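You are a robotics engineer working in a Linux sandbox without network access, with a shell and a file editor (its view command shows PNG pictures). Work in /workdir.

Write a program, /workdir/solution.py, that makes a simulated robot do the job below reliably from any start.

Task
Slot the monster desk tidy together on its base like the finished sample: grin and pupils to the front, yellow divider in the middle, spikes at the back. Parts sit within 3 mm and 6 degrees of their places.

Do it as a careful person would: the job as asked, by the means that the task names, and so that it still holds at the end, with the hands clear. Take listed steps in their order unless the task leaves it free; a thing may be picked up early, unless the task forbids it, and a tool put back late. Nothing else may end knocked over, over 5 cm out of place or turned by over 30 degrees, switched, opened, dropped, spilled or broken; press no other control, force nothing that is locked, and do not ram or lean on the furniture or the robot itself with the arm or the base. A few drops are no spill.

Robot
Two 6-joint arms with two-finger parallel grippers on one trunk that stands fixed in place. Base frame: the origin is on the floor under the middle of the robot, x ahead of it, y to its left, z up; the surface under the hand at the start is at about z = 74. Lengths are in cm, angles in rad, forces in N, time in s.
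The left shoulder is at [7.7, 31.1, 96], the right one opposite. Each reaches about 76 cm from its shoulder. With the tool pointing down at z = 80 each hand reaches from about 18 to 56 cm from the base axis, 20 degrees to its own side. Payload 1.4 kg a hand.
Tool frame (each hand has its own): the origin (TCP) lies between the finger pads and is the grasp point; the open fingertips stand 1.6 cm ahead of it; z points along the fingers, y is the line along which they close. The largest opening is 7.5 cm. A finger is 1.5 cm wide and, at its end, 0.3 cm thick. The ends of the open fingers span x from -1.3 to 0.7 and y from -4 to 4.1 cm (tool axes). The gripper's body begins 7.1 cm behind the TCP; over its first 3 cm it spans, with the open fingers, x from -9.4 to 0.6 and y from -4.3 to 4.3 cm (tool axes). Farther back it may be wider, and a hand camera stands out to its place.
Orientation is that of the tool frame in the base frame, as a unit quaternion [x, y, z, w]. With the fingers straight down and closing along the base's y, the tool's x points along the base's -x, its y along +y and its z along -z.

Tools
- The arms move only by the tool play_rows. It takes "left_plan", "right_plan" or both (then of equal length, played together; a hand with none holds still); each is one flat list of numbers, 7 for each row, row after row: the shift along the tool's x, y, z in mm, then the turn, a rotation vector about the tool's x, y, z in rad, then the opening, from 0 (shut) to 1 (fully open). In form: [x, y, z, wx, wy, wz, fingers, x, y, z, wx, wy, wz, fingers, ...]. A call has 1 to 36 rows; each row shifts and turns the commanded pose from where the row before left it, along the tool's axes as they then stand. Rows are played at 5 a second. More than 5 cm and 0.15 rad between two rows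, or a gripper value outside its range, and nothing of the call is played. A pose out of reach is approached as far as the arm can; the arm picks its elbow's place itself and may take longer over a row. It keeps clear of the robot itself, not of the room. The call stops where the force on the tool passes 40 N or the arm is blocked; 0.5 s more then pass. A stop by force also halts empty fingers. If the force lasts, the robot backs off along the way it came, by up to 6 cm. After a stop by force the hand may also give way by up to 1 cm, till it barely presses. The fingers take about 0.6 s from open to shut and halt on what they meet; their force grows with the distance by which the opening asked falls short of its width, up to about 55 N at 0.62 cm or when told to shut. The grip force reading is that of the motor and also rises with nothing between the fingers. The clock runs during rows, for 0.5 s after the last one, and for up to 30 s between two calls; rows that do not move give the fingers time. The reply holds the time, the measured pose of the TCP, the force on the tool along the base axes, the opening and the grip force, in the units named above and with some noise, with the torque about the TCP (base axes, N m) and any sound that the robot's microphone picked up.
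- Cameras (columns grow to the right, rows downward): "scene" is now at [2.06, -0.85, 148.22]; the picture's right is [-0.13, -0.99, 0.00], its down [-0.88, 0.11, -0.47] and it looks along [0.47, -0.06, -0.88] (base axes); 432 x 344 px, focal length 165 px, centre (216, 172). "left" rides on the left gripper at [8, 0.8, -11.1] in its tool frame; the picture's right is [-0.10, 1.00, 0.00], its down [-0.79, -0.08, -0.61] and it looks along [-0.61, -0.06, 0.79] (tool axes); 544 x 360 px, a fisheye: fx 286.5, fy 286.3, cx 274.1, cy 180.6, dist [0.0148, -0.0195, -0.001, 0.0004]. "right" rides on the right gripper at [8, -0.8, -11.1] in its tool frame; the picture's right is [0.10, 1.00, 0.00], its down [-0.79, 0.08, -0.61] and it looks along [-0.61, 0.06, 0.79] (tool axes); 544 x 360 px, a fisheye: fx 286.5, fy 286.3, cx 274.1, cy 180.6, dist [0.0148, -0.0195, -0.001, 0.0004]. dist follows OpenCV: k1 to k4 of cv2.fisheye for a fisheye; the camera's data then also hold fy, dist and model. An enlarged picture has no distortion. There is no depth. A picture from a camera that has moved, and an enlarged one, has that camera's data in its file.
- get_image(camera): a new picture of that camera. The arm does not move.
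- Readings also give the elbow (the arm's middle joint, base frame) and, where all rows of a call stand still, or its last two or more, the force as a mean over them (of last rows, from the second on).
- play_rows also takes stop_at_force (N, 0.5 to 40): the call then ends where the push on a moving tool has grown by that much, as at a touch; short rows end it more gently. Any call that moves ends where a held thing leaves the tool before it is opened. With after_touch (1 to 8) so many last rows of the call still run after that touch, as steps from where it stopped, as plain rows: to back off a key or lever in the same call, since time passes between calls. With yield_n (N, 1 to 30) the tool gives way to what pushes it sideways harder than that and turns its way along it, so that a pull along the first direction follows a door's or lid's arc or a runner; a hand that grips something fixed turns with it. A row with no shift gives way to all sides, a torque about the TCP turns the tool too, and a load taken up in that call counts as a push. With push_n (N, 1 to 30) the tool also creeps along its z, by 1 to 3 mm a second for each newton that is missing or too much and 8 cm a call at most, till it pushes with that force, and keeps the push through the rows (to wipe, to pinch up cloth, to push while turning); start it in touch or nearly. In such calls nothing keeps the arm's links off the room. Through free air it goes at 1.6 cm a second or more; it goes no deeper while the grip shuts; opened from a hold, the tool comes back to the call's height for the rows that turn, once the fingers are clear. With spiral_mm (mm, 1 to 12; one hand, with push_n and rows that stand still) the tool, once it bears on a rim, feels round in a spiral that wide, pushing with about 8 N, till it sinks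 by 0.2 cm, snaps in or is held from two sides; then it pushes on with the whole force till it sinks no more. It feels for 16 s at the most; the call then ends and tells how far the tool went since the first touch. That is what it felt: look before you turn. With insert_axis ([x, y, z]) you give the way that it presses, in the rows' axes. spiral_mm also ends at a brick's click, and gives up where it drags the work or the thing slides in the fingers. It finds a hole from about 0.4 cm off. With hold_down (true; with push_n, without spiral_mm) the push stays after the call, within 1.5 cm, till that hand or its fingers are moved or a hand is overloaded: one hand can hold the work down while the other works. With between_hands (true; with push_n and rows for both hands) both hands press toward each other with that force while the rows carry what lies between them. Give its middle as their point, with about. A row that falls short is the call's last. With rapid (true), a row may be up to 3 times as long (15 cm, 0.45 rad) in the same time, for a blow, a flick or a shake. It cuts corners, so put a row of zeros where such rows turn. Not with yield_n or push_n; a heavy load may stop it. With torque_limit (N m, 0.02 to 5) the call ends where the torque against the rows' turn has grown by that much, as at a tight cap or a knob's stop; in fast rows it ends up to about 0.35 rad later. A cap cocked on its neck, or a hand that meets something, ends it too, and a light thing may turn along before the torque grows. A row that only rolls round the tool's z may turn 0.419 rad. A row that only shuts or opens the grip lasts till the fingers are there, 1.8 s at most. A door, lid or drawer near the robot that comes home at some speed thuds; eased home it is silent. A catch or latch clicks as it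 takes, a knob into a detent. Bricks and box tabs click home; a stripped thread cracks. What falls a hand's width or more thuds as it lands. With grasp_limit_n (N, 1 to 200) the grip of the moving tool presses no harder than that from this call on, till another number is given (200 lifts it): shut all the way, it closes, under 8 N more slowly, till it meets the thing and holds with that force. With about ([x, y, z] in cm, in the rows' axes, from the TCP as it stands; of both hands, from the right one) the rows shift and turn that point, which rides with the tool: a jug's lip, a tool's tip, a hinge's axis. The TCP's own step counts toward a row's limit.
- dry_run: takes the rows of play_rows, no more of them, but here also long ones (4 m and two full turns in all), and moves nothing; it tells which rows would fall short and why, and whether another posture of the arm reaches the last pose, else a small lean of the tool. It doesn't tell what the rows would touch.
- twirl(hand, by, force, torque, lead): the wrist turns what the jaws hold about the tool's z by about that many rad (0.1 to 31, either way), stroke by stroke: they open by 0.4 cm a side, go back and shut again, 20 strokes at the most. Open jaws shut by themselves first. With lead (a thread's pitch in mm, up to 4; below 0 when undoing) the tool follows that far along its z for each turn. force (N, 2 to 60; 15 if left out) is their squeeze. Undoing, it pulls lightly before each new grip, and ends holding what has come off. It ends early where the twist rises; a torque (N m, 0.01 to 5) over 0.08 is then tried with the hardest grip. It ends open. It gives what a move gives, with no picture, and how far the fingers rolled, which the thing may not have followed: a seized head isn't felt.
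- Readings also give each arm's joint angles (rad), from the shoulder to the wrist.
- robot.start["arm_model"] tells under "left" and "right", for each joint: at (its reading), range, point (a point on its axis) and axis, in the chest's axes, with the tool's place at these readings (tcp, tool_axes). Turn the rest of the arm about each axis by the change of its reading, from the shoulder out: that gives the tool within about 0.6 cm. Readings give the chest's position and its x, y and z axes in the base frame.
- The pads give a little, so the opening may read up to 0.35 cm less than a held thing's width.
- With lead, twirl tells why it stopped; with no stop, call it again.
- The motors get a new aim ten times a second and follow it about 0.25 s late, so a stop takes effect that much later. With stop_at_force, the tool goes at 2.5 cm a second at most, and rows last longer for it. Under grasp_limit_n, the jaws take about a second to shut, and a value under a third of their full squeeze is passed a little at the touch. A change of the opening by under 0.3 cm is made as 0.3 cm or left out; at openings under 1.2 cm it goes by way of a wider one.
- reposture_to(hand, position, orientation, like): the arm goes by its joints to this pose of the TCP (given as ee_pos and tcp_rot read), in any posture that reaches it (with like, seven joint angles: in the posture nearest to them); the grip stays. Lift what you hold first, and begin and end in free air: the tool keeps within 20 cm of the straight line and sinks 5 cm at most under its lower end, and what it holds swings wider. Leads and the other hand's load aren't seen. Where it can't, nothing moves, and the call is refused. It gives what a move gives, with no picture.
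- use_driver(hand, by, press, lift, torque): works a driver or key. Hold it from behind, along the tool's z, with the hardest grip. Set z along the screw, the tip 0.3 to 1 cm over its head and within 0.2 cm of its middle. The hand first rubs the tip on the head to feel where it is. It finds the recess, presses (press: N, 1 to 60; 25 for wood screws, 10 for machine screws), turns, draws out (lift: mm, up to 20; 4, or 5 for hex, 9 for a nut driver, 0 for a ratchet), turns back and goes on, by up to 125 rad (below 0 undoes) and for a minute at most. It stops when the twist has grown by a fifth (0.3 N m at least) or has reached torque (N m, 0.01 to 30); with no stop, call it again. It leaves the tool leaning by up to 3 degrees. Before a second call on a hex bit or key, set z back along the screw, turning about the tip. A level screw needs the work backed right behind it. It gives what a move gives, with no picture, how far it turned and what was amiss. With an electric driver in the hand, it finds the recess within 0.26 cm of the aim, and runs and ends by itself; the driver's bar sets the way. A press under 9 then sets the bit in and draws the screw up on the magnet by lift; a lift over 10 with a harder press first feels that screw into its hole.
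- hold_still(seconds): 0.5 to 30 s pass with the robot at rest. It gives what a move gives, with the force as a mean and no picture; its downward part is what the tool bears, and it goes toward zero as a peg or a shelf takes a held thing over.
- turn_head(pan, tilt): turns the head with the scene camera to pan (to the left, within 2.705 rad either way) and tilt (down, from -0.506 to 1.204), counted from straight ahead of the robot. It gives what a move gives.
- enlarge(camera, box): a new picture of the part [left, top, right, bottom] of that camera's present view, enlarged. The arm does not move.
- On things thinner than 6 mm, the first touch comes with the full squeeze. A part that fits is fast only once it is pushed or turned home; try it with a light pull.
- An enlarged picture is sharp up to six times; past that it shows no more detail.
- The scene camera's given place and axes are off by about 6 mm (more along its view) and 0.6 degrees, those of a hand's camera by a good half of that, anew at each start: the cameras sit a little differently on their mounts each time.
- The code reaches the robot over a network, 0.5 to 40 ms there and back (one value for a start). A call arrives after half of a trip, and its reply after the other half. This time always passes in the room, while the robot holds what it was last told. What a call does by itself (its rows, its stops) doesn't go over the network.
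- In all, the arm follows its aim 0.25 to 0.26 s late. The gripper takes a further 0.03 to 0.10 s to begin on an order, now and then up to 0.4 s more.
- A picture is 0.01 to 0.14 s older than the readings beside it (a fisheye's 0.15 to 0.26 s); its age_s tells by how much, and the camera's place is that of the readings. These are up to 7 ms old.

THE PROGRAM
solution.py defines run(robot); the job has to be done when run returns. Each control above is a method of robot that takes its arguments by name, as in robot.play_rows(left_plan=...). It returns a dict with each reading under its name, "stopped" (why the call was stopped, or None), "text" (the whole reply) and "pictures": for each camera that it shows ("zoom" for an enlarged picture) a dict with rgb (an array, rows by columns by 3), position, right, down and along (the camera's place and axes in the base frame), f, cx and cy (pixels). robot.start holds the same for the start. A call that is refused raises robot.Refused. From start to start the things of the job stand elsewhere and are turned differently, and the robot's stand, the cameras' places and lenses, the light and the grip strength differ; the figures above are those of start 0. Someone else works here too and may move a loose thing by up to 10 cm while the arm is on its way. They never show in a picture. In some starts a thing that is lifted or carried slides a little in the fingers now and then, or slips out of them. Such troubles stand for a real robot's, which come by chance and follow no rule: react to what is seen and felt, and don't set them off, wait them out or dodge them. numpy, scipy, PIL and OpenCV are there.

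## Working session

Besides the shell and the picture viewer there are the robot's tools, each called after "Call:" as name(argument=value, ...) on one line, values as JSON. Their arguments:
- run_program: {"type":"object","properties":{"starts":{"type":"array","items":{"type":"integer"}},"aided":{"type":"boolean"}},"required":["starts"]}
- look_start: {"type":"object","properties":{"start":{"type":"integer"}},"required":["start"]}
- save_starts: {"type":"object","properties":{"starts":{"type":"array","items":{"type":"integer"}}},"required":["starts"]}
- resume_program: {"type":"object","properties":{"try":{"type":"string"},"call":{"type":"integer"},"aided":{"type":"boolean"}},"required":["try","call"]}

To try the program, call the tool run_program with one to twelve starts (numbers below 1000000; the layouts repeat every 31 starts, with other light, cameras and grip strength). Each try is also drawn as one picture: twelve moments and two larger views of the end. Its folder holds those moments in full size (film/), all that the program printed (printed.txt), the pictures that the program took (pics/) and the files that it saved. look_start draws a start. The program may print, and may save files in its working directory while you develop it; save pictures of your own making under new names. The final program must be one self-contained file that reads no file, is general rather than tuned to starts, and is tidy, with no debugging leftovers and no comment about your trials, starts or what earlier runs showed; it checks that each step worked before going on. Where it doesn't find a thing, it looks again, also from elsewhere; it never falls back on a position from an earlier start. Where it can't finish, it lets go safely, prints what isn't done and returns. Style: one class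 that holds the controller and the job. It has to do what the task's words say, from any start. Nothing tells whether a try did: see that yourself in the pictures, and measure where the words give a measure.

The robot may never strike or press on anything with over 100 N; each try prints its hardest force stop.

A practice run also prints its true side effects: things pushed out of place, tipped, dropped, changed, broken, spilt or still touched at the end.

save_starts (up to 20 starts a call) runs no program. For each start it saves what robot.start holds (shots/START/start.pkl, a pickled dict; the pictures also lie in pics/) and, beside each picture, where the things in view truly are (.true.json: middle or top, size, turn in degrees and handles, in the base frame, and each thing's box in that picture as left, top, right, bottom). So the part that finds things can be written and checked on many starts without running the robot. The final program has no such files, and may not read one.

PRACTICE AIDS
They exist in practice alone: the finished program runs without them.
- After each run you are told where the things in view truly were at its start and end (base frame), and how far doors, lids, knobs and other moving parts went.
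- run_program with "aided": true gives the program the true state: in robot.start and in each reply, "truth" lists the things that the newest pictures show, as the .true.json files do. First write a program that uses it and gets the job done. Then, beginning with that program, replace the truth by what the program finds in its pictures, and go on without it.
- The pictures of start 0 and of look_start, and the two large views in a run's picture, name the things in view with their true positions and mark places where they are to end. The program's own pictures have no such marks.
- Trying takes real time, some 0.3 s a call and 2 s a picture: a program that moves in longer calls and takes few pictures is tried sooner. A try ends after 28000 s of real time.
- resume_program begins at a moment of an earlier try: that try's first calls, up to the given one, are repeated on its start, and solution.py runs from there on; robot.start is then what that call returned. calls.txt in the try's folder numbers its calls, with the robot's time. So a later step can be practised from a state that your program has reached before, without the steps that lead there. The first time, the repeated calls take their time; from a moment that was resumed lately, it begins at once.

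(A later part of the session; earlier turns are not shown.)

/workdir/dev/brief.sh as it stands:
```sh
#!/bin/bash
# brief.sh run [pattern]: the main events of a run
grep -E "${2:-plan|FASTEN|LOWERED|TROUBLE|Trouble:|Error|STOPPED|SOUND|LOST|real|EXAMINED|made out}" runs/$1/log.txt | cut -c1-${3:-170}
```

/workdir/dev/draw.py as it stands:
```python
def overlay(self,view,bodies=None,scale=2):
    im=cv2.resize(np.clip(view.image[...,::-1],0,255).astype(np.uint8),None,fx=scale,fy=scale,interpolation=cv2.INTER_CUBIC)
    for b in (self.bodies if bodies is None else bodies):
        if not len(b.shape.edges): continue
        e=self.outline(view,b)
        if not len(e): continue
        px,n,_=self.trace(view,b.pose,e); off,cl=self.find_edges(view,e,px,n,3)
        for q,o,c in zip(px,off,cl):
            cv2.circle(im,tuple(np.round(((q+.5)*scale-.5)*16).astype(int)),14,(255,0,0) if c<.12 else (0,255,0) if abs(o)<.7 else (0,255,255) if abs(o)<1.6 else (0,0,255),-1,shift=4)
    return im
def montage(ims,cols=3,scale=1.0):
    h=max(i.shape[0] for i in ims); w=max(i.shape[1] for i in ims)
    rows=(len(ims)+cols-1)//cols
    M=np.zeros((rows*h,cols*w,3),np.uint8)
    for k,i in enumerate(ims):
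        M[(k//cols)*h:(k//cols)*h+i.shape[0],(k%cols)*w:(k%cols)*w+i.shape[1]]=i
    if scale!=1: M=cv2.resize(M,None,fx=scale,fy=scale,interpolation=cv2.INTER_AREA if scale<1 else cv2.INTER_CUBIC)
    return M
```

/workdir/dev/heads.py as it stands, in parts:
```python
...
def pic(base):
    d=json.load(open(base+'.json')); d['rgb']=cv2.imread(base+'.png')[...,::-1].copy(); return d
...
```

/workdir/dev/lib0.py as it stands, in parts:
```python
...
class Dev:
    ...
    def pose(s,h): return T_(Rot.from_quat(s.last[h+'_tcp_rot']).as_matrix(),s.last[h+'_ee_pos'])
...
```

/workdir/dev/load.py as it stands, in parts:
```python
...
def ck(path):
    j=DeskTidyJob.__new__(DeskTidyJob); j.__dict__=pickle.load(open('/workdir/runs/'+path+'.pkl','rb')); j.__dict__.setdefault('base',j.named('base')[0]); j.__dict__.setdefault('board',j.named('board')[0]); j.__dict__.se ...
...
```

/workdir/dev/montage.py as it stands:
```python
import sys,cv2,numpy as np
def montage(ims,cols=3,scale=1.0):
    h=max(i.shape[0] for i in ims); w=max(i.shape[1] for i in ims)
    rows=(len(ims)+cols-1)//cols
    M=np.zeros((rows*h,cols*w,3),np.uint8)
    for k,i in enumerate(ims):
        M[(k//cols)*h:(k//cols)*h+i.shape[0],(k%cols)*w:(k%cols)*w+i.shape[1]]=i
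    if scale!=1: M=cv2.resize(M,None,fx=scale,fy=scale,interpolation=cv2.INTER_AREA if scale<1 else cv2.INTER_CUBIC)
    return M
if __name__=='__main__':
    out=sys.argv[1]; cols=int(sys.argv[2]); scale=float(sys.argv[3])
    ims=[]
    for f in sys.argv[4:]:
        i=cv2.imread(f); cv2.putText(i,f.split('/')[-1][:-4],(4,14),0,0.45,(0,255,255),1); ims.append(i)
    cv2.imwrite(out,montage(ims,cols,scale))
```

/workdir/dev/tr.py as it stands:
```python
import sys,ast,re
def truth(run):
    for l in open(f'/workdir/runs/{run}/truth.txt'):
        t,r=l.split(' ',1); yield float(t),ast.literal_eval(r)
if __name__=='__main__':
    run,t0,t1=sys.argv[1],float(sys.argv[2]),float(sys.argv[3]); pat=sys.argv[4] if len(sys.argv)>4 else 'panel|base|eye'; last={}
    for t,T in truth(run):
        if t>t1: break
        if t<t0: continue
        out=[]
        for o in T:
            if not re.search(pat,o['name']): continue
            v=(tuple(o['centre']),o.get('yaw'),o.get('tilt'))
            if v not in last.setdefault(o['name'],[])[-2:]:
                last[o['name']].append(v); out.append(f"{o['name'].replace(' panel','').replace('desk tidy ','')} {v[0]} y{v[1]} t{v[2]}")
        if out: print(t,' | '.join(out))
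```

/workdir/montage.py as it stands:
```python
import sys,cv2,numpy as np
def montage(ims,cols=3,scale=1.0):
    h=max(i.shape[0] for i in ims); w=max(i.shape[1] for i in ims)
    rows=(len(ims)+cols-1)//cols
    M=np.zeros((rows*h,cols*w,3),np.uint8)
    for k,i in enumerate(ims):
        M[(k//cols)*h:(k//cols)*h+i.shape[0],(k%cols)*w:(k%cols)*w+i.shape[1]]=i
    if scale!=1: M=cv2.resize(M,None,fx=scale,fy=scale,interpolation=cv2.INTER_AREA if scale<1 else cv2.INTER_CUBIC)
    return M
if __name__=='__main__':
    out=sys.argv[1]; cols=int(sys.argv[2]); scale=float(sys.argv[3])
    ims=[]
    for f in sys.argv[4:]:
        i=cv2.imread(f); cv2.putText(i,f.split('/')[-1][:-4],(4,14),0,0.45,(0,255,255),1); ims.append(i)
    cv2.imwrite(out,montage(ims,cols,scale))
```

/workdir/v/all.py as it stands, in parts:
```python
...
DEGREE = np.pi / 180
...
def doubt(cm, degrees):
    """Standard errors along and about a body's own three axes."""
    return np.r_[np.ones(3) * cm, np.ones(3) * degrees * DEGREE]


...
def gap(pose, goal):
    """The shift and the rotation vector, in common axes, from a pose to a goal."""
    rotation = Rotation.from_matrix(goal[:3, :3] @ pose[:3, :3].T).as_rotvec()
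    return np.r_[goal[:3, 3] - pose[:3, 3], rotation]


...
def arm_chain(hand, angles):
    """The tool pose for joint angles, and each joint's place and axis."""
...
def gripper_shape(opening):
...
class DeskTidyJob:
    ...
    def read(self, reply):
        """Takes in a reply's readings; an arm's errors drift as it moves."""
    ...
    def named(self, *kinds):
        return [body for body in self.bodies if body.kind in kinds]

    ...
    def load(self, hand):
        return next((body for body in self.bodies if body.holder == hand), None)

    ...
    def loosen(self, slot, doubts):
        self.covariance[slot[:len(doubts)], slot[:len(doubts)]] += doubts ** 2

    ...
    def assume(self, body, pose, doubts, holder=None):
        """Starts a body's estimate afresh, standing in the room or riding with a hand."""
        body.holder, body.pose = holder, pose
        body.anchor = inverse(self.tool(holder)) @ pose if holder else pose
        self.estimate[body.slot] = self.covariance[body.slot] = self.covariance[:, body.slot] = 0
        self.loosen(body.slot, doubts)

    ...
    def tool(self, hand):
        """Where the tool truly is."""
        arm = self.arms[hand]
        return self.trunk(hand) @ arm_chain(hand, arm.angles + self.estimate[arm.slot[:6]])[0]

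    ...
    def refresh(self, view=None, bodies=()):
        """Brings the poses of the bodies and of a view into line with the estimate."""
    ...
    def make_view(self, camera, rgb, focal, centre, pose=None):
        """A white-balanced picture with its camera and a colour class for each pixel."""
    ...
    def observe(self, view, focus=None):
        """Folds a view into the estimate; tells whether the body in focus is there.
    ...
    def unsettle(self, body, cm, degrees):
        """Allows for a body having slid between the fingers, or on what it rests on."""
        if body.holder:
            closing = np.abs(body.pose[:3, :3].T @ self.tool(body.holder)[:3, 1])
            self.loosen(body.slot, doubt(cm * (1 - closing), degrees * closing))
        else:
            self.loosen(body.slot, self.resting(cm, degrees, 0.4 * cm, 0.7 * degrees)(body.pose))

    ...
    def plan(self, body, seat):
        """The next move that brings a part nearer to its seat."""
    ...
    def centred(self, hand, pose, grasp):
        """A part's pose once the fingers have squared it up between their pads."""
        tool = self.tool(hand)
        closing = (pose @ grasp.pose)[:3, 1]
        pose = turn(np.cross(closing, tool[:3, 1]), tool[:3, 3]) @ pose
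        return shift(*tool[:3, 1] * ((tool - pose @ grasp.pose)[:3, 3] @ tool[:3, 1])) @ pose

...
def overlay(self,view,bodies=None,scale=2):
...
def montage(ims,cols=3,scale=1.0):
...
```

View /workdir/v/m.png

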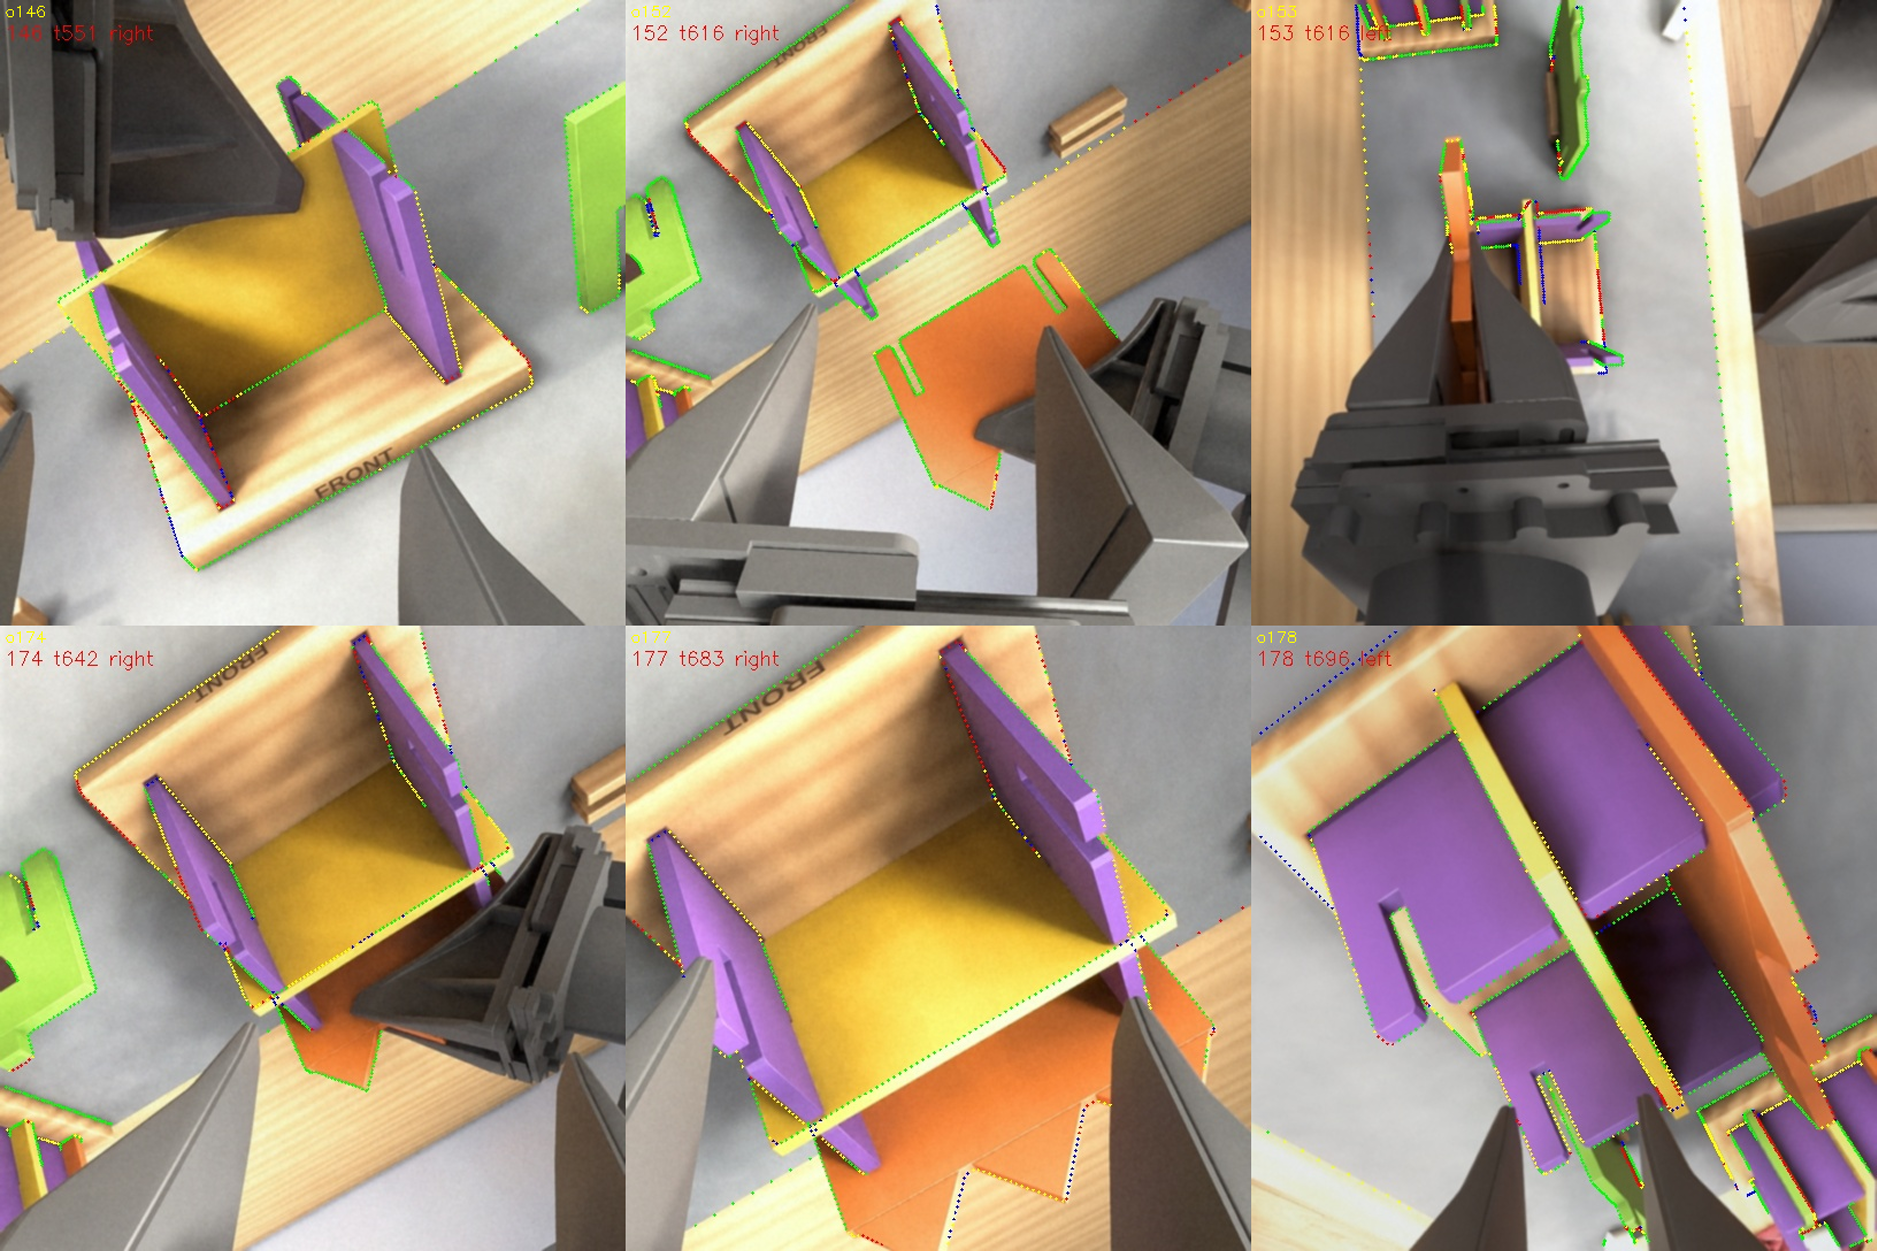

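```bash
cd /workdir; dev/brief.sh 033_start44 "plan [dsf]|TAKEN|TROUBLE|FASTEN|LOWERED|EXAM|STOPPED|SEATS|SOUND|PUT" 150 | head -40; echo; dev/brief.sh 033_start12 "plan [dsfe]|TAKEN|TROUBLE|FASTEN|EXAM|STOPPED|SOUND|PUT" 150 | tail -n +14 | head -40
```

```text
  47.2 #20 EXAMINED eye [ 37.  -24.5  76.4] z [0.   0.02 1.  ] y [-0.64  0.76 -0.01] 
  57.0 #24 EXAMINED eye [ 43.  -24.4  76.4] z [-0.03  0.    1.  ] y [-0.95  0.32 -0.03] 
  57.0 #24 plan side None [44.7 29.4 74.9] 0.02 left [-0.17  0.   -0.98  2.03  0.    7.6 ] w 0.6 lean 0 insert cpu 0.1
  57.0 #24 plan side None [44.8 44.  74.9] 0.02 left [-0.17  0.   -0.98  2.03  0.    7.6 ] w 0.6 lean 0 insert cpu 0.1
  79.1 #36 TAKEN left 0.52 34.6 rise 3.14
 108.8 #73 LOWERED 0.1mm
 113.7 #78 FASTEN side [-0.8 -0.2  0.1  0.1  0.1 -0.1]
 113.7 #78 SEATS right side:0.0mm/0.0d
 113.7 #78 plan side None [44.8 44.  74.9] 0.00 left [ 0.   0.  -1.   2.   0.   7.6] w 0.6 lean 0 insert cpu 0.0
 138.6 #91 TAKEN left 0.52 35.0 rise 3.71
 163.9 #115 LOWERED 0.4mm
 169.3 #120 FASTEN side [ 0.2  0.   0.7  0.  -0.   0. ]
 169.3 #120 SEATS right side:0.6mm/0.2d left side:0.0mm/0.0d
 169.3 #120 plan divider None [60.2 29.  74.8] 4.06 left [ 0.34  0.   -0.94  1.93  0.    7.19] w 0.6 lean -7 insert cpu 1.2
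 203.5 #138 TAKEN left 0.52 30.3 rise 3.43
 252.9 #180 LOWERED -1.4mm
 258.4 #185 FASTEN divider [ 0.8  0.6 -1.2  0.2 -0.4  0. ]
 258.4 #185 SEATS right side:0.6mm/0.1d left side:0.2mm/0.2d divider:0.0mm/0.0d
 258.4 #185 plan spiked None [57.3 44.9 74.9] 0.78 left [-0.87  0.   -0.5   0.17  0.    8.8 ] w 0.6 lean 0 insert cpu 0.2
 295.2 #201 TAKEN left 0.56 34.4 rise 3.82
 367.1 #261 LOWERED 42.4mm
 371.1 #266 TROUBLE what should bear the spiked is out of place
 412.0 #282 EXAMINED side [50.4  6.7 80. ] z [-0.   -0.01  1.  ] y [ 0.   -1.   -0.01] 
 424.6 #286 EXAMINED side [50.4 16.6 80.2] z [-0.   -0.01  1.  ] y [ 0.   -1.   -0.01] 
 424.6 #286 SEATS right side:1.2mm/0.5d left side:2.3mm/0.5d divider:3.4mm/0.6d
 436.7 #290 EXAMINED divider [50.4 11.6 80. ] z [ 0.01 -0.01  1.  ] y [ 1.   -0.01 -0.01] 
 436.7 #290 plan divider None [50.3 11.7 76. ] 2.06 right [-0.87  0.   -0.5   0.17  0.    6.8 ] w 0.6 lean 0 insert cpu 0.4
 454.0 #302 TAKEN right 0.52 33.6 rise 3.60
 465.3 #309 LOWERED 29.5mm
 488.8 #342 LOWERED 25.0mm
 508.0 #371 LOWERED 37.0mm
 510.8 #376 TROUBLE what should bear the divider is out of place
 542.8 #391 EXAMINED side [50.3  7.1 79.9] z [-0.    0.17  0.99] y [-0.   -0.99  0.17] 
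 542.8 #391 plan side None [50.3  6.4 75.6] inf cpu 0.4
 542.8 #391 PUT AWAY spiked
 578.2 #410 LOWERED -2.6mm
 582.6 #414 PUT AWAY divider
 596.1 #416 SOUND heard: thud, thud
 615.3 #429 LOWERED -5.0mm
 620.2 #433 TROUBLE no side can be brought to its place

 254.8 #164 plan divider None [55.2  9.8 74.8] 0.26 left [ 0.64  0.   -0.77 -0.13  0.    6.85] w 0.6 lean 0 insert cpu 0.1
 282.2 #177 TAKEN left 0.53 42.1 rise 3.81
 336.2 #239 FASTEN divider [ 0.9  0.6  0.2  0.3 -0.2 -0.2]
 336.2 #239 plan spiked None [51.6 25.4 74.9] 0.38 left [ 0.77  0.   -0.64 -0.15  0.    8.83] w 0.6 lean 0 insert cpu 0.1
 366.3 #253 TAKEN left 0.53 44.3 rise 3.60
 420.1 #314 FASTEN spiked [ 0.3  1.  -0.   0.2  0.   0.2]
 420.1 #314 plan face None [ 40.7 -25.3  74.9] 0.02 right [-0.17  0.   -0.98  0.03  0.    6.9 ] w 0.6 lean 0 insert cpu 0.1
 448.8 #326 TAKEN right 0.53 42.6 rise 3.14
 496.6 #374 FASTEN face [ 0.6  0.6 -0.4  0.7 -0.3 -0.2]
 496.6 #374 plan eye None [ 26.1 -20.9  74.9] 2.52 left [ 0.    0.92 -0.38  0.   -1.25  1.82] w 3.4 lean 0 insert cpu 0.1
 496.6 #374 plan eye None [ 28.6 -40.2  75. ] 0.38 right [ 0.   0.  -1.   0.   0.   2.1] w 3.4 lean 0 insert cpu 0.1
 521.3 #384 TAKEN right 3.31 37.8 rise 3.33
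 555.9 #412 FASTEN eye [0.7 0.1 0.7 0.  0.2 0.3]
 555.9 #412 plan eye None [ 26.1 -20.9  74.9] 2.51 left [ 0.    0.92 -0.38  0.   -1.25  1.82] w 3.4 lean 0 insert cpu 0.1
 581.2 #417 TROUBLE the left hand was stopped on its way
 592.2 #427 plan eye None [ 26.1 -20.9  74.9] 3.76 left [ 0.    0.92 -0.38  0.   -1.25  1.82] w 3.4 lean 0 insert cpu 0.1
 605.1 #430 TROUBLE the left hand was stopped on its way
 616.8 #440 plan eye None [ 26.1 -20.9  74.9] 4.73 left [ 0.    0.92 -0.38  0.   -1.25  1.82] w 3.4 lean 0 insert cpu 3.8
 633.4 #443 TROUBLE the left hand was stopped on its way
 645.5 #453 plan eye None [ 26.1 -20.9  74.9] 3.98 left [-0.    0.87 -0.5   0.   -1.17  1.98] w 3.4 lean 0 insert cpu 0.1
 656.9 #456 TROUBLE the left hand was stopped on its way
 667.7 #466 plan eye None [ 26.1 -20.9  74.9] 6.05 left [ 0.    0.92 -0.38  0.   -1.25  1.82] w 3.4 lean 0 insert cpu 4.7
 683.7 #469 TROUBLE the left hand was stopped on its way
 696.0 #479 plan eye None [ 26.1 -20.9  74.9] 6.01 left [ 0.    0.92 -0.38  0.   -1.25  1.82] w 3.4 lean 0 insert cpu 4.2
 713.0 #482 TROUBLE the left hand was stopped on its way
 724.5 #492 plan eye None [ 26.1 -20.9  74.9] 6.36 left [ 0.    0.92 -0.38  0.   -1.25  1.82] w 3.4 lean 0 insert cpu 4.3
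 741.5 #495 TROUBLE the left hand was stopped on its way
 752.4 #505 plan eye None [ 26.1 -20.9  74.9] 7.85 right [-0.    0.87 -0.5   0.   -1.17  1.98] w 3.4 lean 0 insert cpu 4.4
 766.0 #508 TROUBLE the right hand was stopped on its way
 773.6 #517 plan eye None [ 26.1 -20.9  74.9] 7.49 left [-0.    0.97 -0.26  0.   -1.3   1.65] w 3.4 lean 0 insert cpu 4.5
 789.6 #520 TROUBLE the left hand was stopped on its way
 800.4 #530 plan eye None [ 26.1 -20.9  74.9] 8.78 right [ 0.    0.92 -0.38  0.   -1.25  1.82] w 3.4 lean 0 insert cpu 4.8
 813.1 #532 TROUBLE the right hand was stopped on its way
 820.5 #541 plan eye None [ 26.1 -20.9  74.9] 5.52 right [ 0.    0.92 -0.38  0.   -1.25  1.82] w 3.4 lean 0 insert cpu 4.1
 832.8 #543 TROUBLE the right hand was stopped on its way
 840.2 #552 plan eye None [ 26.1 -20.9  74.9] 7.11 left [ 0.    0.92 -0.38  0.   -1.25  1.82] w 3.4 lean 0 insert cpu 4.4
 858.9 #555 TROUBLE the left hand was stopped on its way
```

```bash
cd /workdir; cat dev/raw.py; python3 dev/raw.py 033_start12 413 443 | cut -c1-200; grep -n -B6 "581.2 #417 TROUBLE" runs/033_start12/log.txt | cut -c1-200; awk '$1>295 && $1<372' runs/033_start44/log.txt | grep -E "off|LOW|TROU" | cut -c1-120;  python3 dev/tr.py 033_start44 295 375 "divider|base|side|spiked" | cut -c1-200 | tail -30
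```

```text
exec(open('/workdir/dev/load.py').read())
run,a,b=sys.argv[1],int(sys.argv[2]),int(sys.argv[3])
f=open(f'/workdir/runs/{run}/raw.pkl','rb')
while True:
    try: n,hand,q0,path,q1,ja,F,low,*more=pickle.load(f)
    except EOFError: break
    if a<=n<=b:
        T0,T1=arm_chain(hand,q0)[0],arm_chain(hand,q1)[0]; G=arm_chain(hand,path[-1])[0] if len(path) else T0
        sc=np.r_[1,1,1,[1/DEGREE]*3]
        print(n,hand,len(path),'at',T0[:3,3],'cmd',gap(T0,G)*sc,'did',gap(T0,T1)*sc,'F',F,*more)
413 right 26 at [41.13 -4.73 89.6 ] cmd [-21.99 -41.91  10.43  -4.58   0.9   -0.3 ] did [-21.66 -42.17  10.74  -5.04   0.16  -0.34] F [1.0, 0.3, 0.1]
414 left 0 at [42.82  8.44 87.86] cmd [0. 0. 0. 0. 0. 0.] did [-0.01  0.   -0.13 -0.37  0.45 -0.22] F [0.2, -0.2, -0.6]
417 left 61 at [42.81  8.44 87.73] cmd [-20.96 -30.36  -6.91  12.48  67.94 103.5 ] did [-16.33 -30.52  -2.77   5.47  80.09 109.  ] F [-0.2, -1.7, 0.1]
419 left 43 at [ 26.48 -22.08  84.96] cmd [ -6.67  60.16  15.12 -35.7   14.47 175.33] did [ -6.4   60.2   15.33 -35.47  14.48 174.9 ] F [0.6, 1.1, 1.2]
428 left 0 at [ 20.08  38.12 100.29] cmd [0. 0. 0. 0. 0. 0.] did [ 0.   -0.01  0.    0.    0.    0.  ] F [0.5, -0.2, 0.7]
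430 left 50 at [ 20.08  38.11 100.29] cmd [  1.72 -60.06 -19.44 -37.47   7.25 163.87] did [  6.58 -56.43 -15.48 -36.19  10.41 173.05] F [0.7, 1.2, 0.7]
432 left 46 at [ 26.66 -18.32  84.81] cmd [  -6.82   56.4    15.27   36.26  -10.3  -172.58] did [  -6.71   56.25   15.09   36.71  -10.39 -172.85] F [0.8, 1.0, 0.4]
441 left 0 at [19.94 37.93 99.9 ] cmd [0. 0. 0. 0. 0. 0.] did [ 0.   -0.01 -0.01  0.   -0.   -0.  ] F [0.5, -0.4, 0.9]
443 left 48 at [19.94 37.92 99.89] cmd [  1.86 -59.87 -19.04 -37.93   7.28 163.63] did [   7.43  -56.81  -15.93   38.42   -8.75 -174.97] F [0.6, 0.4, -1.1]
361- 555.9 #411     look 195 left cam 0.0mm 0.07d sam:107/0.49 sid:101/0.90 sid:111/0.98 spi:130/0.98 div:122/0.75 fac:80/0.93 bas:195/0.78 eye*:61/1.00 d[ 0.5 -0.2 -0.1 -0.  -0.   0.4] 
362- 555.9 #412     look 196 right cam 1.1mm 0.24d sid:17/1.00 sid:80/0.94 spi:53/0.96 div:64/0.98 fac:229/0.84 bas:135/0.86 eye*:75/1.00 d[ 0.4 -0.  -0.3  0.3  0.3 -0.1] 
363- 555.9 #412 FASTEN eye [0.7 0.1 0.7 0.  0.2 0.3]
364- 555.9 #412 SEATS right side:0.9mm/0.3d left side:0.5mm/0.3d divider:0.9mm/0.4d spikes:1.1mm/0.5d face:0.7mm/0.3d left eye:0.0mm/0.0d
365- 555.9 #412 ADVANCE right eye
366- 555.9 #412 plan eye None [ 26.1 -20.9  74.9] 2.51 left [ 0.    0.92 -0.38  0.   -1.25  1.82] w 3.4 lean 0 insert cpu 0.1
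367: 581.2 #417 TROUBLE the left hand was stopped on its way
 322.9 #210   off [ 0.3 -1.7 97.3  0.   0.   0.3] F [0.1, -0.2, -0.3] w 0.56
 324.4 #213   off [ 11.9   2.2  97.6   0.4 -10.6  -0. ] F [0.7, 0.6, -0.7] w 0.56
 327.5 #216   off [-18.3  -0.4  82.6  -0.6   9.9  -0.7] F [1.0, 0.4, -0.2] w 0.56
 331.1 #219   off [ 3.  -1.  82.5  0.1  0.8  0.5] F [0.4, -1.0, -0.1] w 0.56
 332.9 #222   off [ 0.  -1.4 82.9  0.   0.2  0.3] F [2.7, -0.2, 0.1] w 0.56
 335.6 #225   off [ 0.2  2.3 81.3  0.6 -0.  -0. ] F [-1.7, -0.5, 0.3] w 0.56
 338.2 #227   off [ 0.7 -0.2 76.8 -0.  -0.2 -0.1] F [0.0, -0.4, -1.1] w 0.56
 339.9 #229   off [ 0.5 -0.6 64.  -0.1 -0.2 -0.1] F [0.5, -0.2, -0.8] w 0.56
 341.4 #232   off [ 0.2 -1.5 53.4 -0.4 -0.1  0.1] F [1.5, 0.0, 0.7] w 0.56
 344.2 #235   off [ 10.7   0.4  41.2  -0.2 -13.1  -0.2] F [-1.1, 0.6, -1.2] w 0.56
 347.2 #237   off [ 3.  -1.2 47.3  0.1  4.4  0.3] F [0.4, 0.5, -1.3] w 0.56
 349.1 #240   off [-0.  -0.5 44.4  0.3  1.7 -0. ] F [1.5, 2.4, 0.3] w 0.56
 351.6 #243   off [ 0.6 -0.9 42.6 -0.2 -0.2 -0.1] F [0.2, 0.6, 2.4] w 0.56
 354.2 #246   off [ 1.  -1.1 42.5 -0.4 -0.1  0. ] F [1.3, 1.8, 2.9] w 0.56
 356.8 #249   off [ 1.  -0.9 42.6 -0.3 -0.1 -0. ] F [0.4, 1.5, 1.7] w 0.56
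 359.4 #252   off [ 0.7 -0.8 42.5  0.  -0.1  0.3] F [0.3, 2.0, 3.2] w 0.56
 362.0 #255   off [ 0.6 -1.  42.4 -0.1 -0.   0.3] F [1.3, 1.5, 2.4] w 0.56
 364.6 #258   off [ 0.6 -0.9 42.5 -0.2 -0.1 -0.1] F [-1.1, 1.7, 1.6] w 0.56
 367.1 #261   off [ 0.5 -1.  42.4 -0.3 -0.  -0.2] F [0.5, 2.0, 3.9] w 0.56
 367.1 #261 LOWERED 42.4mm
 371.1 #266 TROUBLE what should bear the spiked is out of place
295.2 side (50.6, 7.0, 79.9) y-180.0 t0 | side (50.6, 17.0, 79.9) y-180.0 t0 | spiked (57.0, 45.0, 85.1) y-90.0 t1 | divider (50.6, 12.0, 80.3) y90.0 t0 | base (50.5, 12.0, 75.6) y-90.0 t0
304.8 spiked (52.0, 21.9, 97.5) y134.0 t34
309.6 spiked (55.1, 12.0, 93.0) y95.0 t1
322.9 spiked (55.0, 12.0, 91.8) y94.0 t1
324.4 spiked (54.7, 12.0, 90.7) y94.0 t2
327.5 side (50.5, 16.9, 80.0) y-180.0 t1 | spiked (54.8, 11.1, 90.2) y93.0 t10 | divider (50.5, 12.0, 80.3) y91.0 t0
327.5 side (50.6, 7.0, 79.9) y-180.0 t0
331.1 side (50.5, 17.0, 79.9) y-180.0 t0 | spiked (54.9, 12.3, 90.3) y94.0 t2 | divider (50.5, 12.0, 80.3) y90.0 t0
332.9 spiked (55.0, 12.0, 90.3) y94.0 t1
335.6 spiked (54.7, 12.0, 90.2) y93.0 t2
338.2 spiked (54.8, 12.0, 89.7) y93.0 t1
339.9 spiked (54.8, 12.0, 88.4) y93.0 t1
341.4 spiked (54.9, 11.9, 87.3) y93.0 t1
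344.2 spiked (54.8, 12.0, 86.9) y93.0 t1
347.2 side (50.5, 7.2, 80.3) y180.0 t3 | side (50.5, 17.2, 80.0) y-180.0 t3 | spiked (54.9, 12.7, 86.8) y93.0 t5 | divider (50.5, 12.2, 80.5) y90.0 t2
349.1 side (50.5, 7.1, 79.9) y-180.0 t1 | side (50.5, 17.1, 80.0) y-180.0 t1 | spiked (54.9, 12.2, 86.4) y93.0 t2
351.6 side (50.5, 7.0, 79.9) y180.0 t1 | side (50.5, 17.0, 80.0) y-180.0 t1 | spiked (54.8, 11.9, 86.3) y93.0 t1
354.2 side (50.5, 6.9, 79.9) y-180.0 t1 | side (50.5, 16.9, 80.0) y-180.0 t1
359.4 side (50.5, 17.0, 79.9) y-180.0 t1
359.4 side (50.5, 6.9, 79.9) y-180.0 t1
362.0 side (50.5, 17.0, 79.9) y-180.0 t0
364.6 spiked (54.9, 11.9, 86.3) y93.0 t1
367.1 spiked (54.9, 11.9, 86.2) y93.0 t1 | divider (50.5, 11.9, 80.3) y90.0 t0
371.1 side (50.2, 6.8, 80.3) y-180.0 t4 | side (50.0, 16.8, 80.7) y-179.0 t4 | spiked (54.4, 11.7, 87.7) y93.0 t2 | divider (50.1, 11.8, 80.8) y91.0 t5 | base (50.4, 12.0, 75.6) y-90.0 t0
371.1 divider (50.1, 11.8, 80.8) y91.0 t4
```

```bash
cd /workdir; awk '$1>295 && $1<348' runs/033_start44/log.txt | grep -E "look" | cut -c1-190; cat dev/x6.py | head -30; cat dev/build.sh
```

```text
 295.2 #202     look 85 left cam 0.1mm 0.02d spi*:150/0.53 d[ 1.   1.6 -0.5 -1.5  1.2 -3.9] 
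 319.3 #207     look 86 right cam 1.7mm 0.25d sam:25/0.44 sid:119/0.93 sid:118/0.92 spi*:237/0.98 div:152/0.82 fac:100/0.93 bas:208/0.88 d[-4.4 -2.3 -0.   0.3  1.7  1. ] 
 319.3 #208     look 87 left cam 1.9mm 0.48d sam:577/0.58 sid:181/0.93 sid:185/0.90 spi*:254/0.37 div:81/0.78 fac:129/0.67 bas:119/0.80 eye:75/0.92 eye:28/0.57 d[-0.1  1.6  0.8  0.  -0.  -0.
 322.9 #210     look 88 right cam 0.2mm 0.04d sam:28/0.50 sid:119/0.93 sid:117/0.93 spi*:252/0.87 div:148/0.89 fac:102/0.96 bas:206/0.87 d[ 0.6 -0.5 -0.3  0.1 -0.2  0.2] 
 324.4 #212     look 89 right cam 0.2mm 0.04d sam:28/0.46 sid:114/0.93 sid:111/0.93 spi*:270/0.89 div:148/0.88 fac:102/0.96 bas:206/0.89 d[ 0.2 -0.2 -0.4  0.1 -0.2  0.2] 
 324.4 #213     look 90 left cam 0.7mm 0.13d sam:491/0.51 sid:201/0.89 sid:187/0.90 spi*:192/0.76 div:92/0.71 fac:107/0.65 bas:103/0.59 eye:75/0.85 eye:25/0.48 d[ 11.3   1.1  11.9  -0.4 -10.
 327.5 #215     look 91 right cam 0.3mm 0.01d sam:27/0.48 sid:117/0.88 sid:118/0.81 spi*:264/0.88 div:146/0.92 fac:102/0.92 bas:206/0.85 d[-15.9   0.1  -8.9   0.2  10.1   0.8] 
 327.5 #216     look 92 left cam 2.7mm 0.52d sam:484/0.49 sid:162/0.83 sid:49/0.90 spi*:227/0.50 div:56/0.93 fac:82/0.76 eye:36/0.69 eye:18/0.11 d[ 0.   0.   0.2 -0.1  0.  -0.6] 
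 331.1 #218     look 93 right cam 0.2mm 0.03d sam:27/0.44 sid:113/0.93 sid:110/0.94 spi*:271/0.88 div:148/0.87 fac:103/0.92 bas:206/0.89 d[ 2.6 -0.9 -0.3  0.1  0.   0.4] 
 331.1 #219     look 94 left cam 0.6mm 0.04d sam:416/0.50 sid:172/0.89 sid:190/0.91 spi*:253/0.62 div:91/0.87 fac:97/0.62 bas:76/0.42 eye:61/0.70 eye:26/0.69 d[ 0.2  0.3 -0.   0.   0.  -0. ]
 332.9 #221     look 95 right cam 0.1mm 0.02d sam:27/0.44 sid:114/0.93 sid:113/0.94 spi*:269/0.88 div:148/0.88 fac:103/0.94 bas:206/0.89 d[-0.3 -0.1  0.3  0.1  0.2  0.1] 
 332.9 #222     look 96 left cam 0.4mm 0.03d sam:457/0.52 sid:177/0.89 sid:191/0.84 spi*:235/0.57 div:89/0.93 fac:100/0.64 bas:87/0.52 eye:57/0.81 eye:26/0.73 d[ 0.1 -0.  -0.1 -0.   0.  -0. 
 335.6 #224     look 97 right cam 0.1mm 0.00d sam:27/0.44 sid:112/0.94 sid:110/0.94 spi*:272/0.88 div:146/0.90 fac:97/0.91 bas:206/0.88 d[ 0.4 -0.2 -0.3  0.1 -0.1  0.1] 
 335.6 #225     look 98 left cam 0.3mm 0.03d sam:505/0.45 sid:194/0.88 sid:191/0.87 spi*:253/0.51 div:89/0.90 fac:99/0.64 bas:75/0.55 eye:66/0.79 eye:25/0.88 d[ 0.   0.2  0.  -0.   0.  -0.1]
 338.2 #227     look 99 right cam 0.1mm 0.02d sam:27/0.48 sid:107/0.93 sid:108/0.94 spi*:279/0.86 div:146/0.88 fac:94/0.94 bas:206/0.91 d[ 0.2 -0.2 -0.1  0.1 -0.   0.1] 
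 339.9 #229     look 100 right cam 0.1mm 0.02d sam:30/0.47 sid:103/0.89 sid:102/0.93 spi*:275/0.81 div:146/0.92 fac:93/0.94 bas:206/0.92 d[ 0.1 -0.1  0.5  0.1 -0.1  0.1] 
 341.4 #231     look 101 right cam 0.1mm 0.01d sam:37/0.49 sid:98/0.90 sid:97/0.94 spi*:256/0.87 div:145/0.92 fac:95/0.94 bas:206/0.92 d[-0.3  0.   0.4  0.1  0.1  0.1] 
 341.4 #232     look 102 left cam 0.6mm 0.15d sam:425/0.51 sid:138/0.92 sid:154/0.77 spi*:190/0.42 div:98/0.70 fac:75/0.63 bas:125/0.32 eye:28/0.43 eye:12/0.75 d[ 0.   0.6  0.1  0.   0.  -0.
 344.2 #234     look 103 right cam 0.1mm 0.02d sam:40/0.50 sid:90/0.94 sid:92/0.93 spi*:250/0.85 div:145/0.93 fac:95/0.96 bas:206/0.91 d[ 0.  -0.1 -0.2  0.  -0.3  0. ] 
 344.2 #235     look 104 left cam 0.4mm 0.08d sam:427/0.51 sid:140/0.81 sid:169/0.78 spi*:204/0.80 div:98/0.94 fac:71/0.72 bas:123/0.46 eye:21/0.48 eye:9/0.67 d[ 10.2   1.2  -7.8  -0.1 -12.8
 347.2 #237     look 105 right cam 0.4mm 0.08d sam:79/0.73 sid:84/0.27 sid:84/0.33 spi*:201/0.75 div:147/0.35 fac:113/0.95 bas:207/0.89 d[ 2.4 -0.9  8.5 -0.   5.4  0.1] 
RESUME='/workdir/runs/030_start22/ck27.pkl'
MAX_DRAG=8
def experiment(j):
    for seat in ('right side','left side','divider','divider','divider'):
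        try:
            if not j.occupant(seat): j.advance(seat)
        except Trouble as e:
            j.log('TROUBLE',e); j.setbacks+=1
#!/bin/bash
# build.sh [experiment file]: dev build with logging; without an argument, the final program
cd /workdir
if [ -z "$1" ]; then cat src/*.py > solution.py; else cat $(ls src/*.py | grep -v 90_) dev/draw.py dev/harness.py $1 > solution.py; fi
python3 -c "import ast;ast.parse(open('solution.py').read())"
```

```bash
cd /workdir/runs/033_start44;  python3 ../../montage.py ../../v/m.png 3 1.1 o085.jpg o086.jpg o087.jpg o090.jpg o096.jpg o103.jpg
```

```text
(no output)
```

View /workdir/v/m.png

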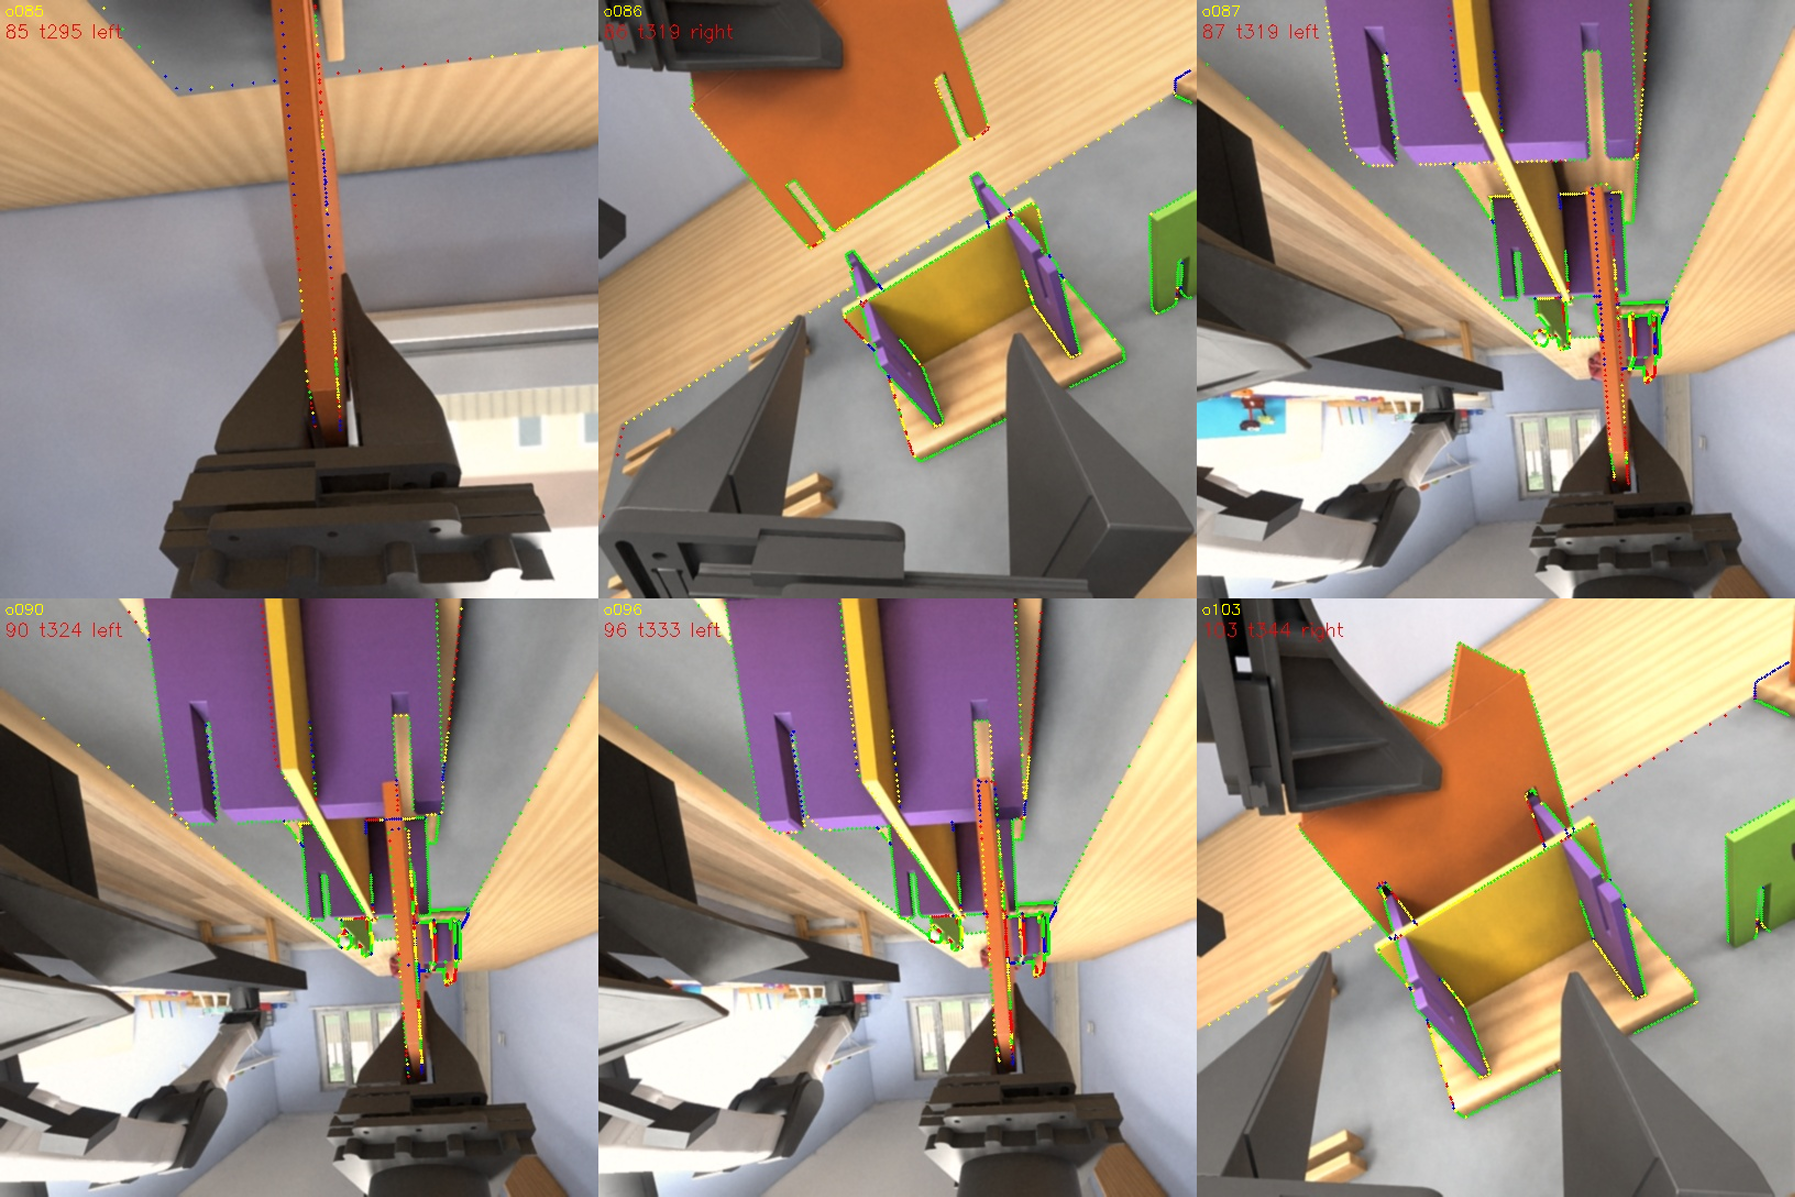

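```bash
cd /workdir; ls runs/033_start44/pics | grep png | sed -n '85,100p' | tr '\n' ' '; grep -c enlarge runs/033_start44/calls.txt; awk '$1<=202' runs/033_start44/calls.txt | grep -c -E "enlarge|get_image"; cat dev/draw.py; awk '$1>275 && $1<296' runs/033_start44/log.txt | cut -c1-170
```

```text
1064_zoom.png 1066_zoom.png 1068_zoom.png 1071_zoom.png 1073_zoom.png 1076_zoom.png 1078_zoom.png 1081_zoom.png 1083_zoom.png 1086_zoom.png 1088_zoom.png 1092_scene.png 1093_zoom.png 1094_zoom.png 1095_zoom.png 1096_zoom.png 530
89
def overlay(self,view,bodies=None,scale=2):
    im=cv2.resize(np.clip(view.image[...,::-1],0,255).astype(np.uint8),None,fx=scale,fy=scale,interpolation=cv2.INTER_CUBIC)
    for b in (self.bodies if bodies is None else bodies):
        if not len(b.shape.edges): continue
        e=self.outline(view,b)
        if not len(e): continue
        px,n,_=self.trace(view,b.pose,e); off,cl=self.find_edges(view,e,px,n,3)
        for q,o,c in zip(px,off,cl):
            cv2.circle(im,tuple(np.round(((q+.5)*scale-.5)*16).astype(int)),14,(255,0,0) if c<.12 else (0,255,0) if abs(o)<.7 else (0,255,255) if abs(o)<1.6 else (0,0,255),-1,shift=4)
    return im
def montage(ims,cols=3,scale=1.0):
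    h=max(i.shape[0] for i in ims); w=max(i.shape[1] for i in ims)
    rows=(len(ims)+cols-1)//cols
    M=np.zeros((rows*h,cols*w,3),np.uint8)
    for k,i in enumerate(ims):
        M[(k//cols)*h:(k//cols)*h+i.shape[0],(k%cols)*w:(k%cols)*w+i.shape[1]]=i
    if scale!=1: M=cv2.resize(M,None,fx=scale,fy=scale,interpolation=cv2.INTER_AREA if scale<1 else cv2.INTER_CUBIC)
    return M
 283.5 #191     steer left 0.07/0.20
 283.5 #192     look 83 left cam 1.5mm 0.18d spi*:130/1.00 d[ 2.9  0.8 -0.6  0.2 -0.7 -0.1] 
 286.1 #194     steer left 0.09/0.20
 286.1 #195     look 84 left cam 0.9mm 0.11d spi*:148/0.90 d[-0.3 -0.3  0.  -0.  -0.1  0.1] 
 290.0 #198     steer left 0.05/0.12
 295.2 #201     steer left 0.23/0.60
 295.2 #201 TAKEN left 0.56 34.4 rise 3.82
 295.2 #202     look 85 left cam 0.1mm 0.02d spi*:150/0.53 d[ 1.   1.6 -0.5 -1.5  1.2 -3.9] 
```

```bash
cd /workdir; ls runs/033_start44/pics | grep png | sort -n | cut -d_ -f1 | tr '\n' ' ' | cut -c1-900; echo; awk '$1>=186 && $1<=210' runs/033_start44/calls.txt | tr '\n' ';'
```

```text
000 000 000 005 006 007 008 009 010 011 014 019 023 026 028 031 038 041 048 052 053 055 056 058 059 062 063 065 066 068 069 072 073 075 076 078 079 081 084 086 088 093 094 102 105 111 115 116 119 121 122 124 125 127 128 131 133 135 137 142 143 150 154 165 171 172 174 175 177 178 180 181 183 185 187 190 192 193 195 196 198 199 201 203 205 207 210 214 215 224 227 234 240 241 244 246 247 249 250 252 253 255 256 258 259 261 264 266 267 269 270 272 274 275 277 278 280 281 283 284 287 288 290 291 293 294 296 297 299 300 301 302 309 310 311 312 313 314 315 317 319 322 324 326 328 334 337 343 344 346 348 351 352 353 354 356 358 359 361 362 364 365 367 368 370 371 373 374 376 378 380 382 384 385 386 387 390 391 393 394 396 397 399 400 402 403 405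 406 408 410 412 414 415 416 417 423 424 425 426 427 428 429 431 433 434 457 461 477 483 484 485 486 487 488 489 492 495 498 500 505 508 516 517 519 521 

186 267.2 s play_rows;187 267.9 s play_rows;188 275.9 s play_rows;189 281.4 s play_rows;190 282.4 s play_rows;191 283.5 s play_rows;192 283.6 s enlarge;193 285.2 s play_rows;194 286.1 s play_rows;195 286.2 s enlarge;196 288.1 s play_rows;197 289.1 s play_rows;198 290.0 s play_rows;199 292.3 s play_rows;200 294.3 s play_rows;201 295.2 s play_rows;202 295.3 s enlarge;203 304.8 s play_rows;204 309.6 s play_rows;205 318.1 s play_rows;206 319.3 s play_rows;207 319.3 s enlarge;208 320.0 s enlarge;209 322.9 s play_rows;210 322.9 s enlarge;
```

```bash
cd /workdir; df -h /workdir | tail -1; du -sh runs; cat > dev/t42.py <<'E'
exec(open('/workdir/dev/heads.py').read().split("if __name__")[0])
run='/workdir/runs/033_start44'
fs=sorted((f[:-4] for f in glob.glob(run+'/pics/*.png') if '000_' not in f),key=lambda f:int(os.path.basename(f).split('_')[0]))
j=ck('033_start44/ck185'); R={}
f=open(run+'/raw.pkl','rb')
while True:
    try: r=pickle.load(f); R[r[0]]=r
    except EOFError: break
def at(n,w):
    a=j.arms['left']; a.angles=R[n][4]; a.reading=arm_chain('left',a.angles)[0]; a.width=w; a.gripper.shape=gripper_shape(w); j.loosen(a.slot,np.full(6,0.1*DEGREE)); j.refresh()
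def view(k):
    p=pic(fs[k]); return j.make_view('left',p['rgb'],p['f'],(p['cx'],p['cy']))
b=j.named('spiked')[0]; ims=[]
m=j.plan(b,'spikes')
for n,k in((191,86),(194,87)):
    at(n,2.2); v=view(k); j.observe(v,b); ims.append(overlay(j,v,scale=1)); print(b.support)
at(198,2.2); pose=b.pose; print('in hand before',gap(np.eye(4),inverse(j.tool('left'))@pose@m.grasp.pose)*np.r_[10,10,10,[1/DEGREE]*3])
at(199,.56); j.assume(b,j.centred('left',pose,m.grasp),doubt(.04,1.),'left'); j.unsettle(b,.15,1.)
at(201,.56); v=view(88); ims.append(overlay(j,v,scale=1)); ims.append(np.uint8(v.label[...,None]*np.array([40,70,110])%256))
p0=b.pose.copy(); j.observe(v,b); ims.append(overlay(j,v,scale=1)); print(b.support,gap(np.eye(4),inverse(p0)@b.pose)*np.r_[10,10,10,[1/DEGREE]*3])
cv2.imwrite('/workdir/v/m.png',montage(ims,3,1))
E
python3 dev/t42.py
```

```text
/dev/vda        252G   15G   67G  18% /
11G	runs
0.9689922480620154
0.8807947019867549
in hand before [-1.52  0.03  1.08  0.08 -0.85  0.22]
0.5595238095238095 [ 1.49  0.3  -1.68 -0.42  0.6  -0.98]
```

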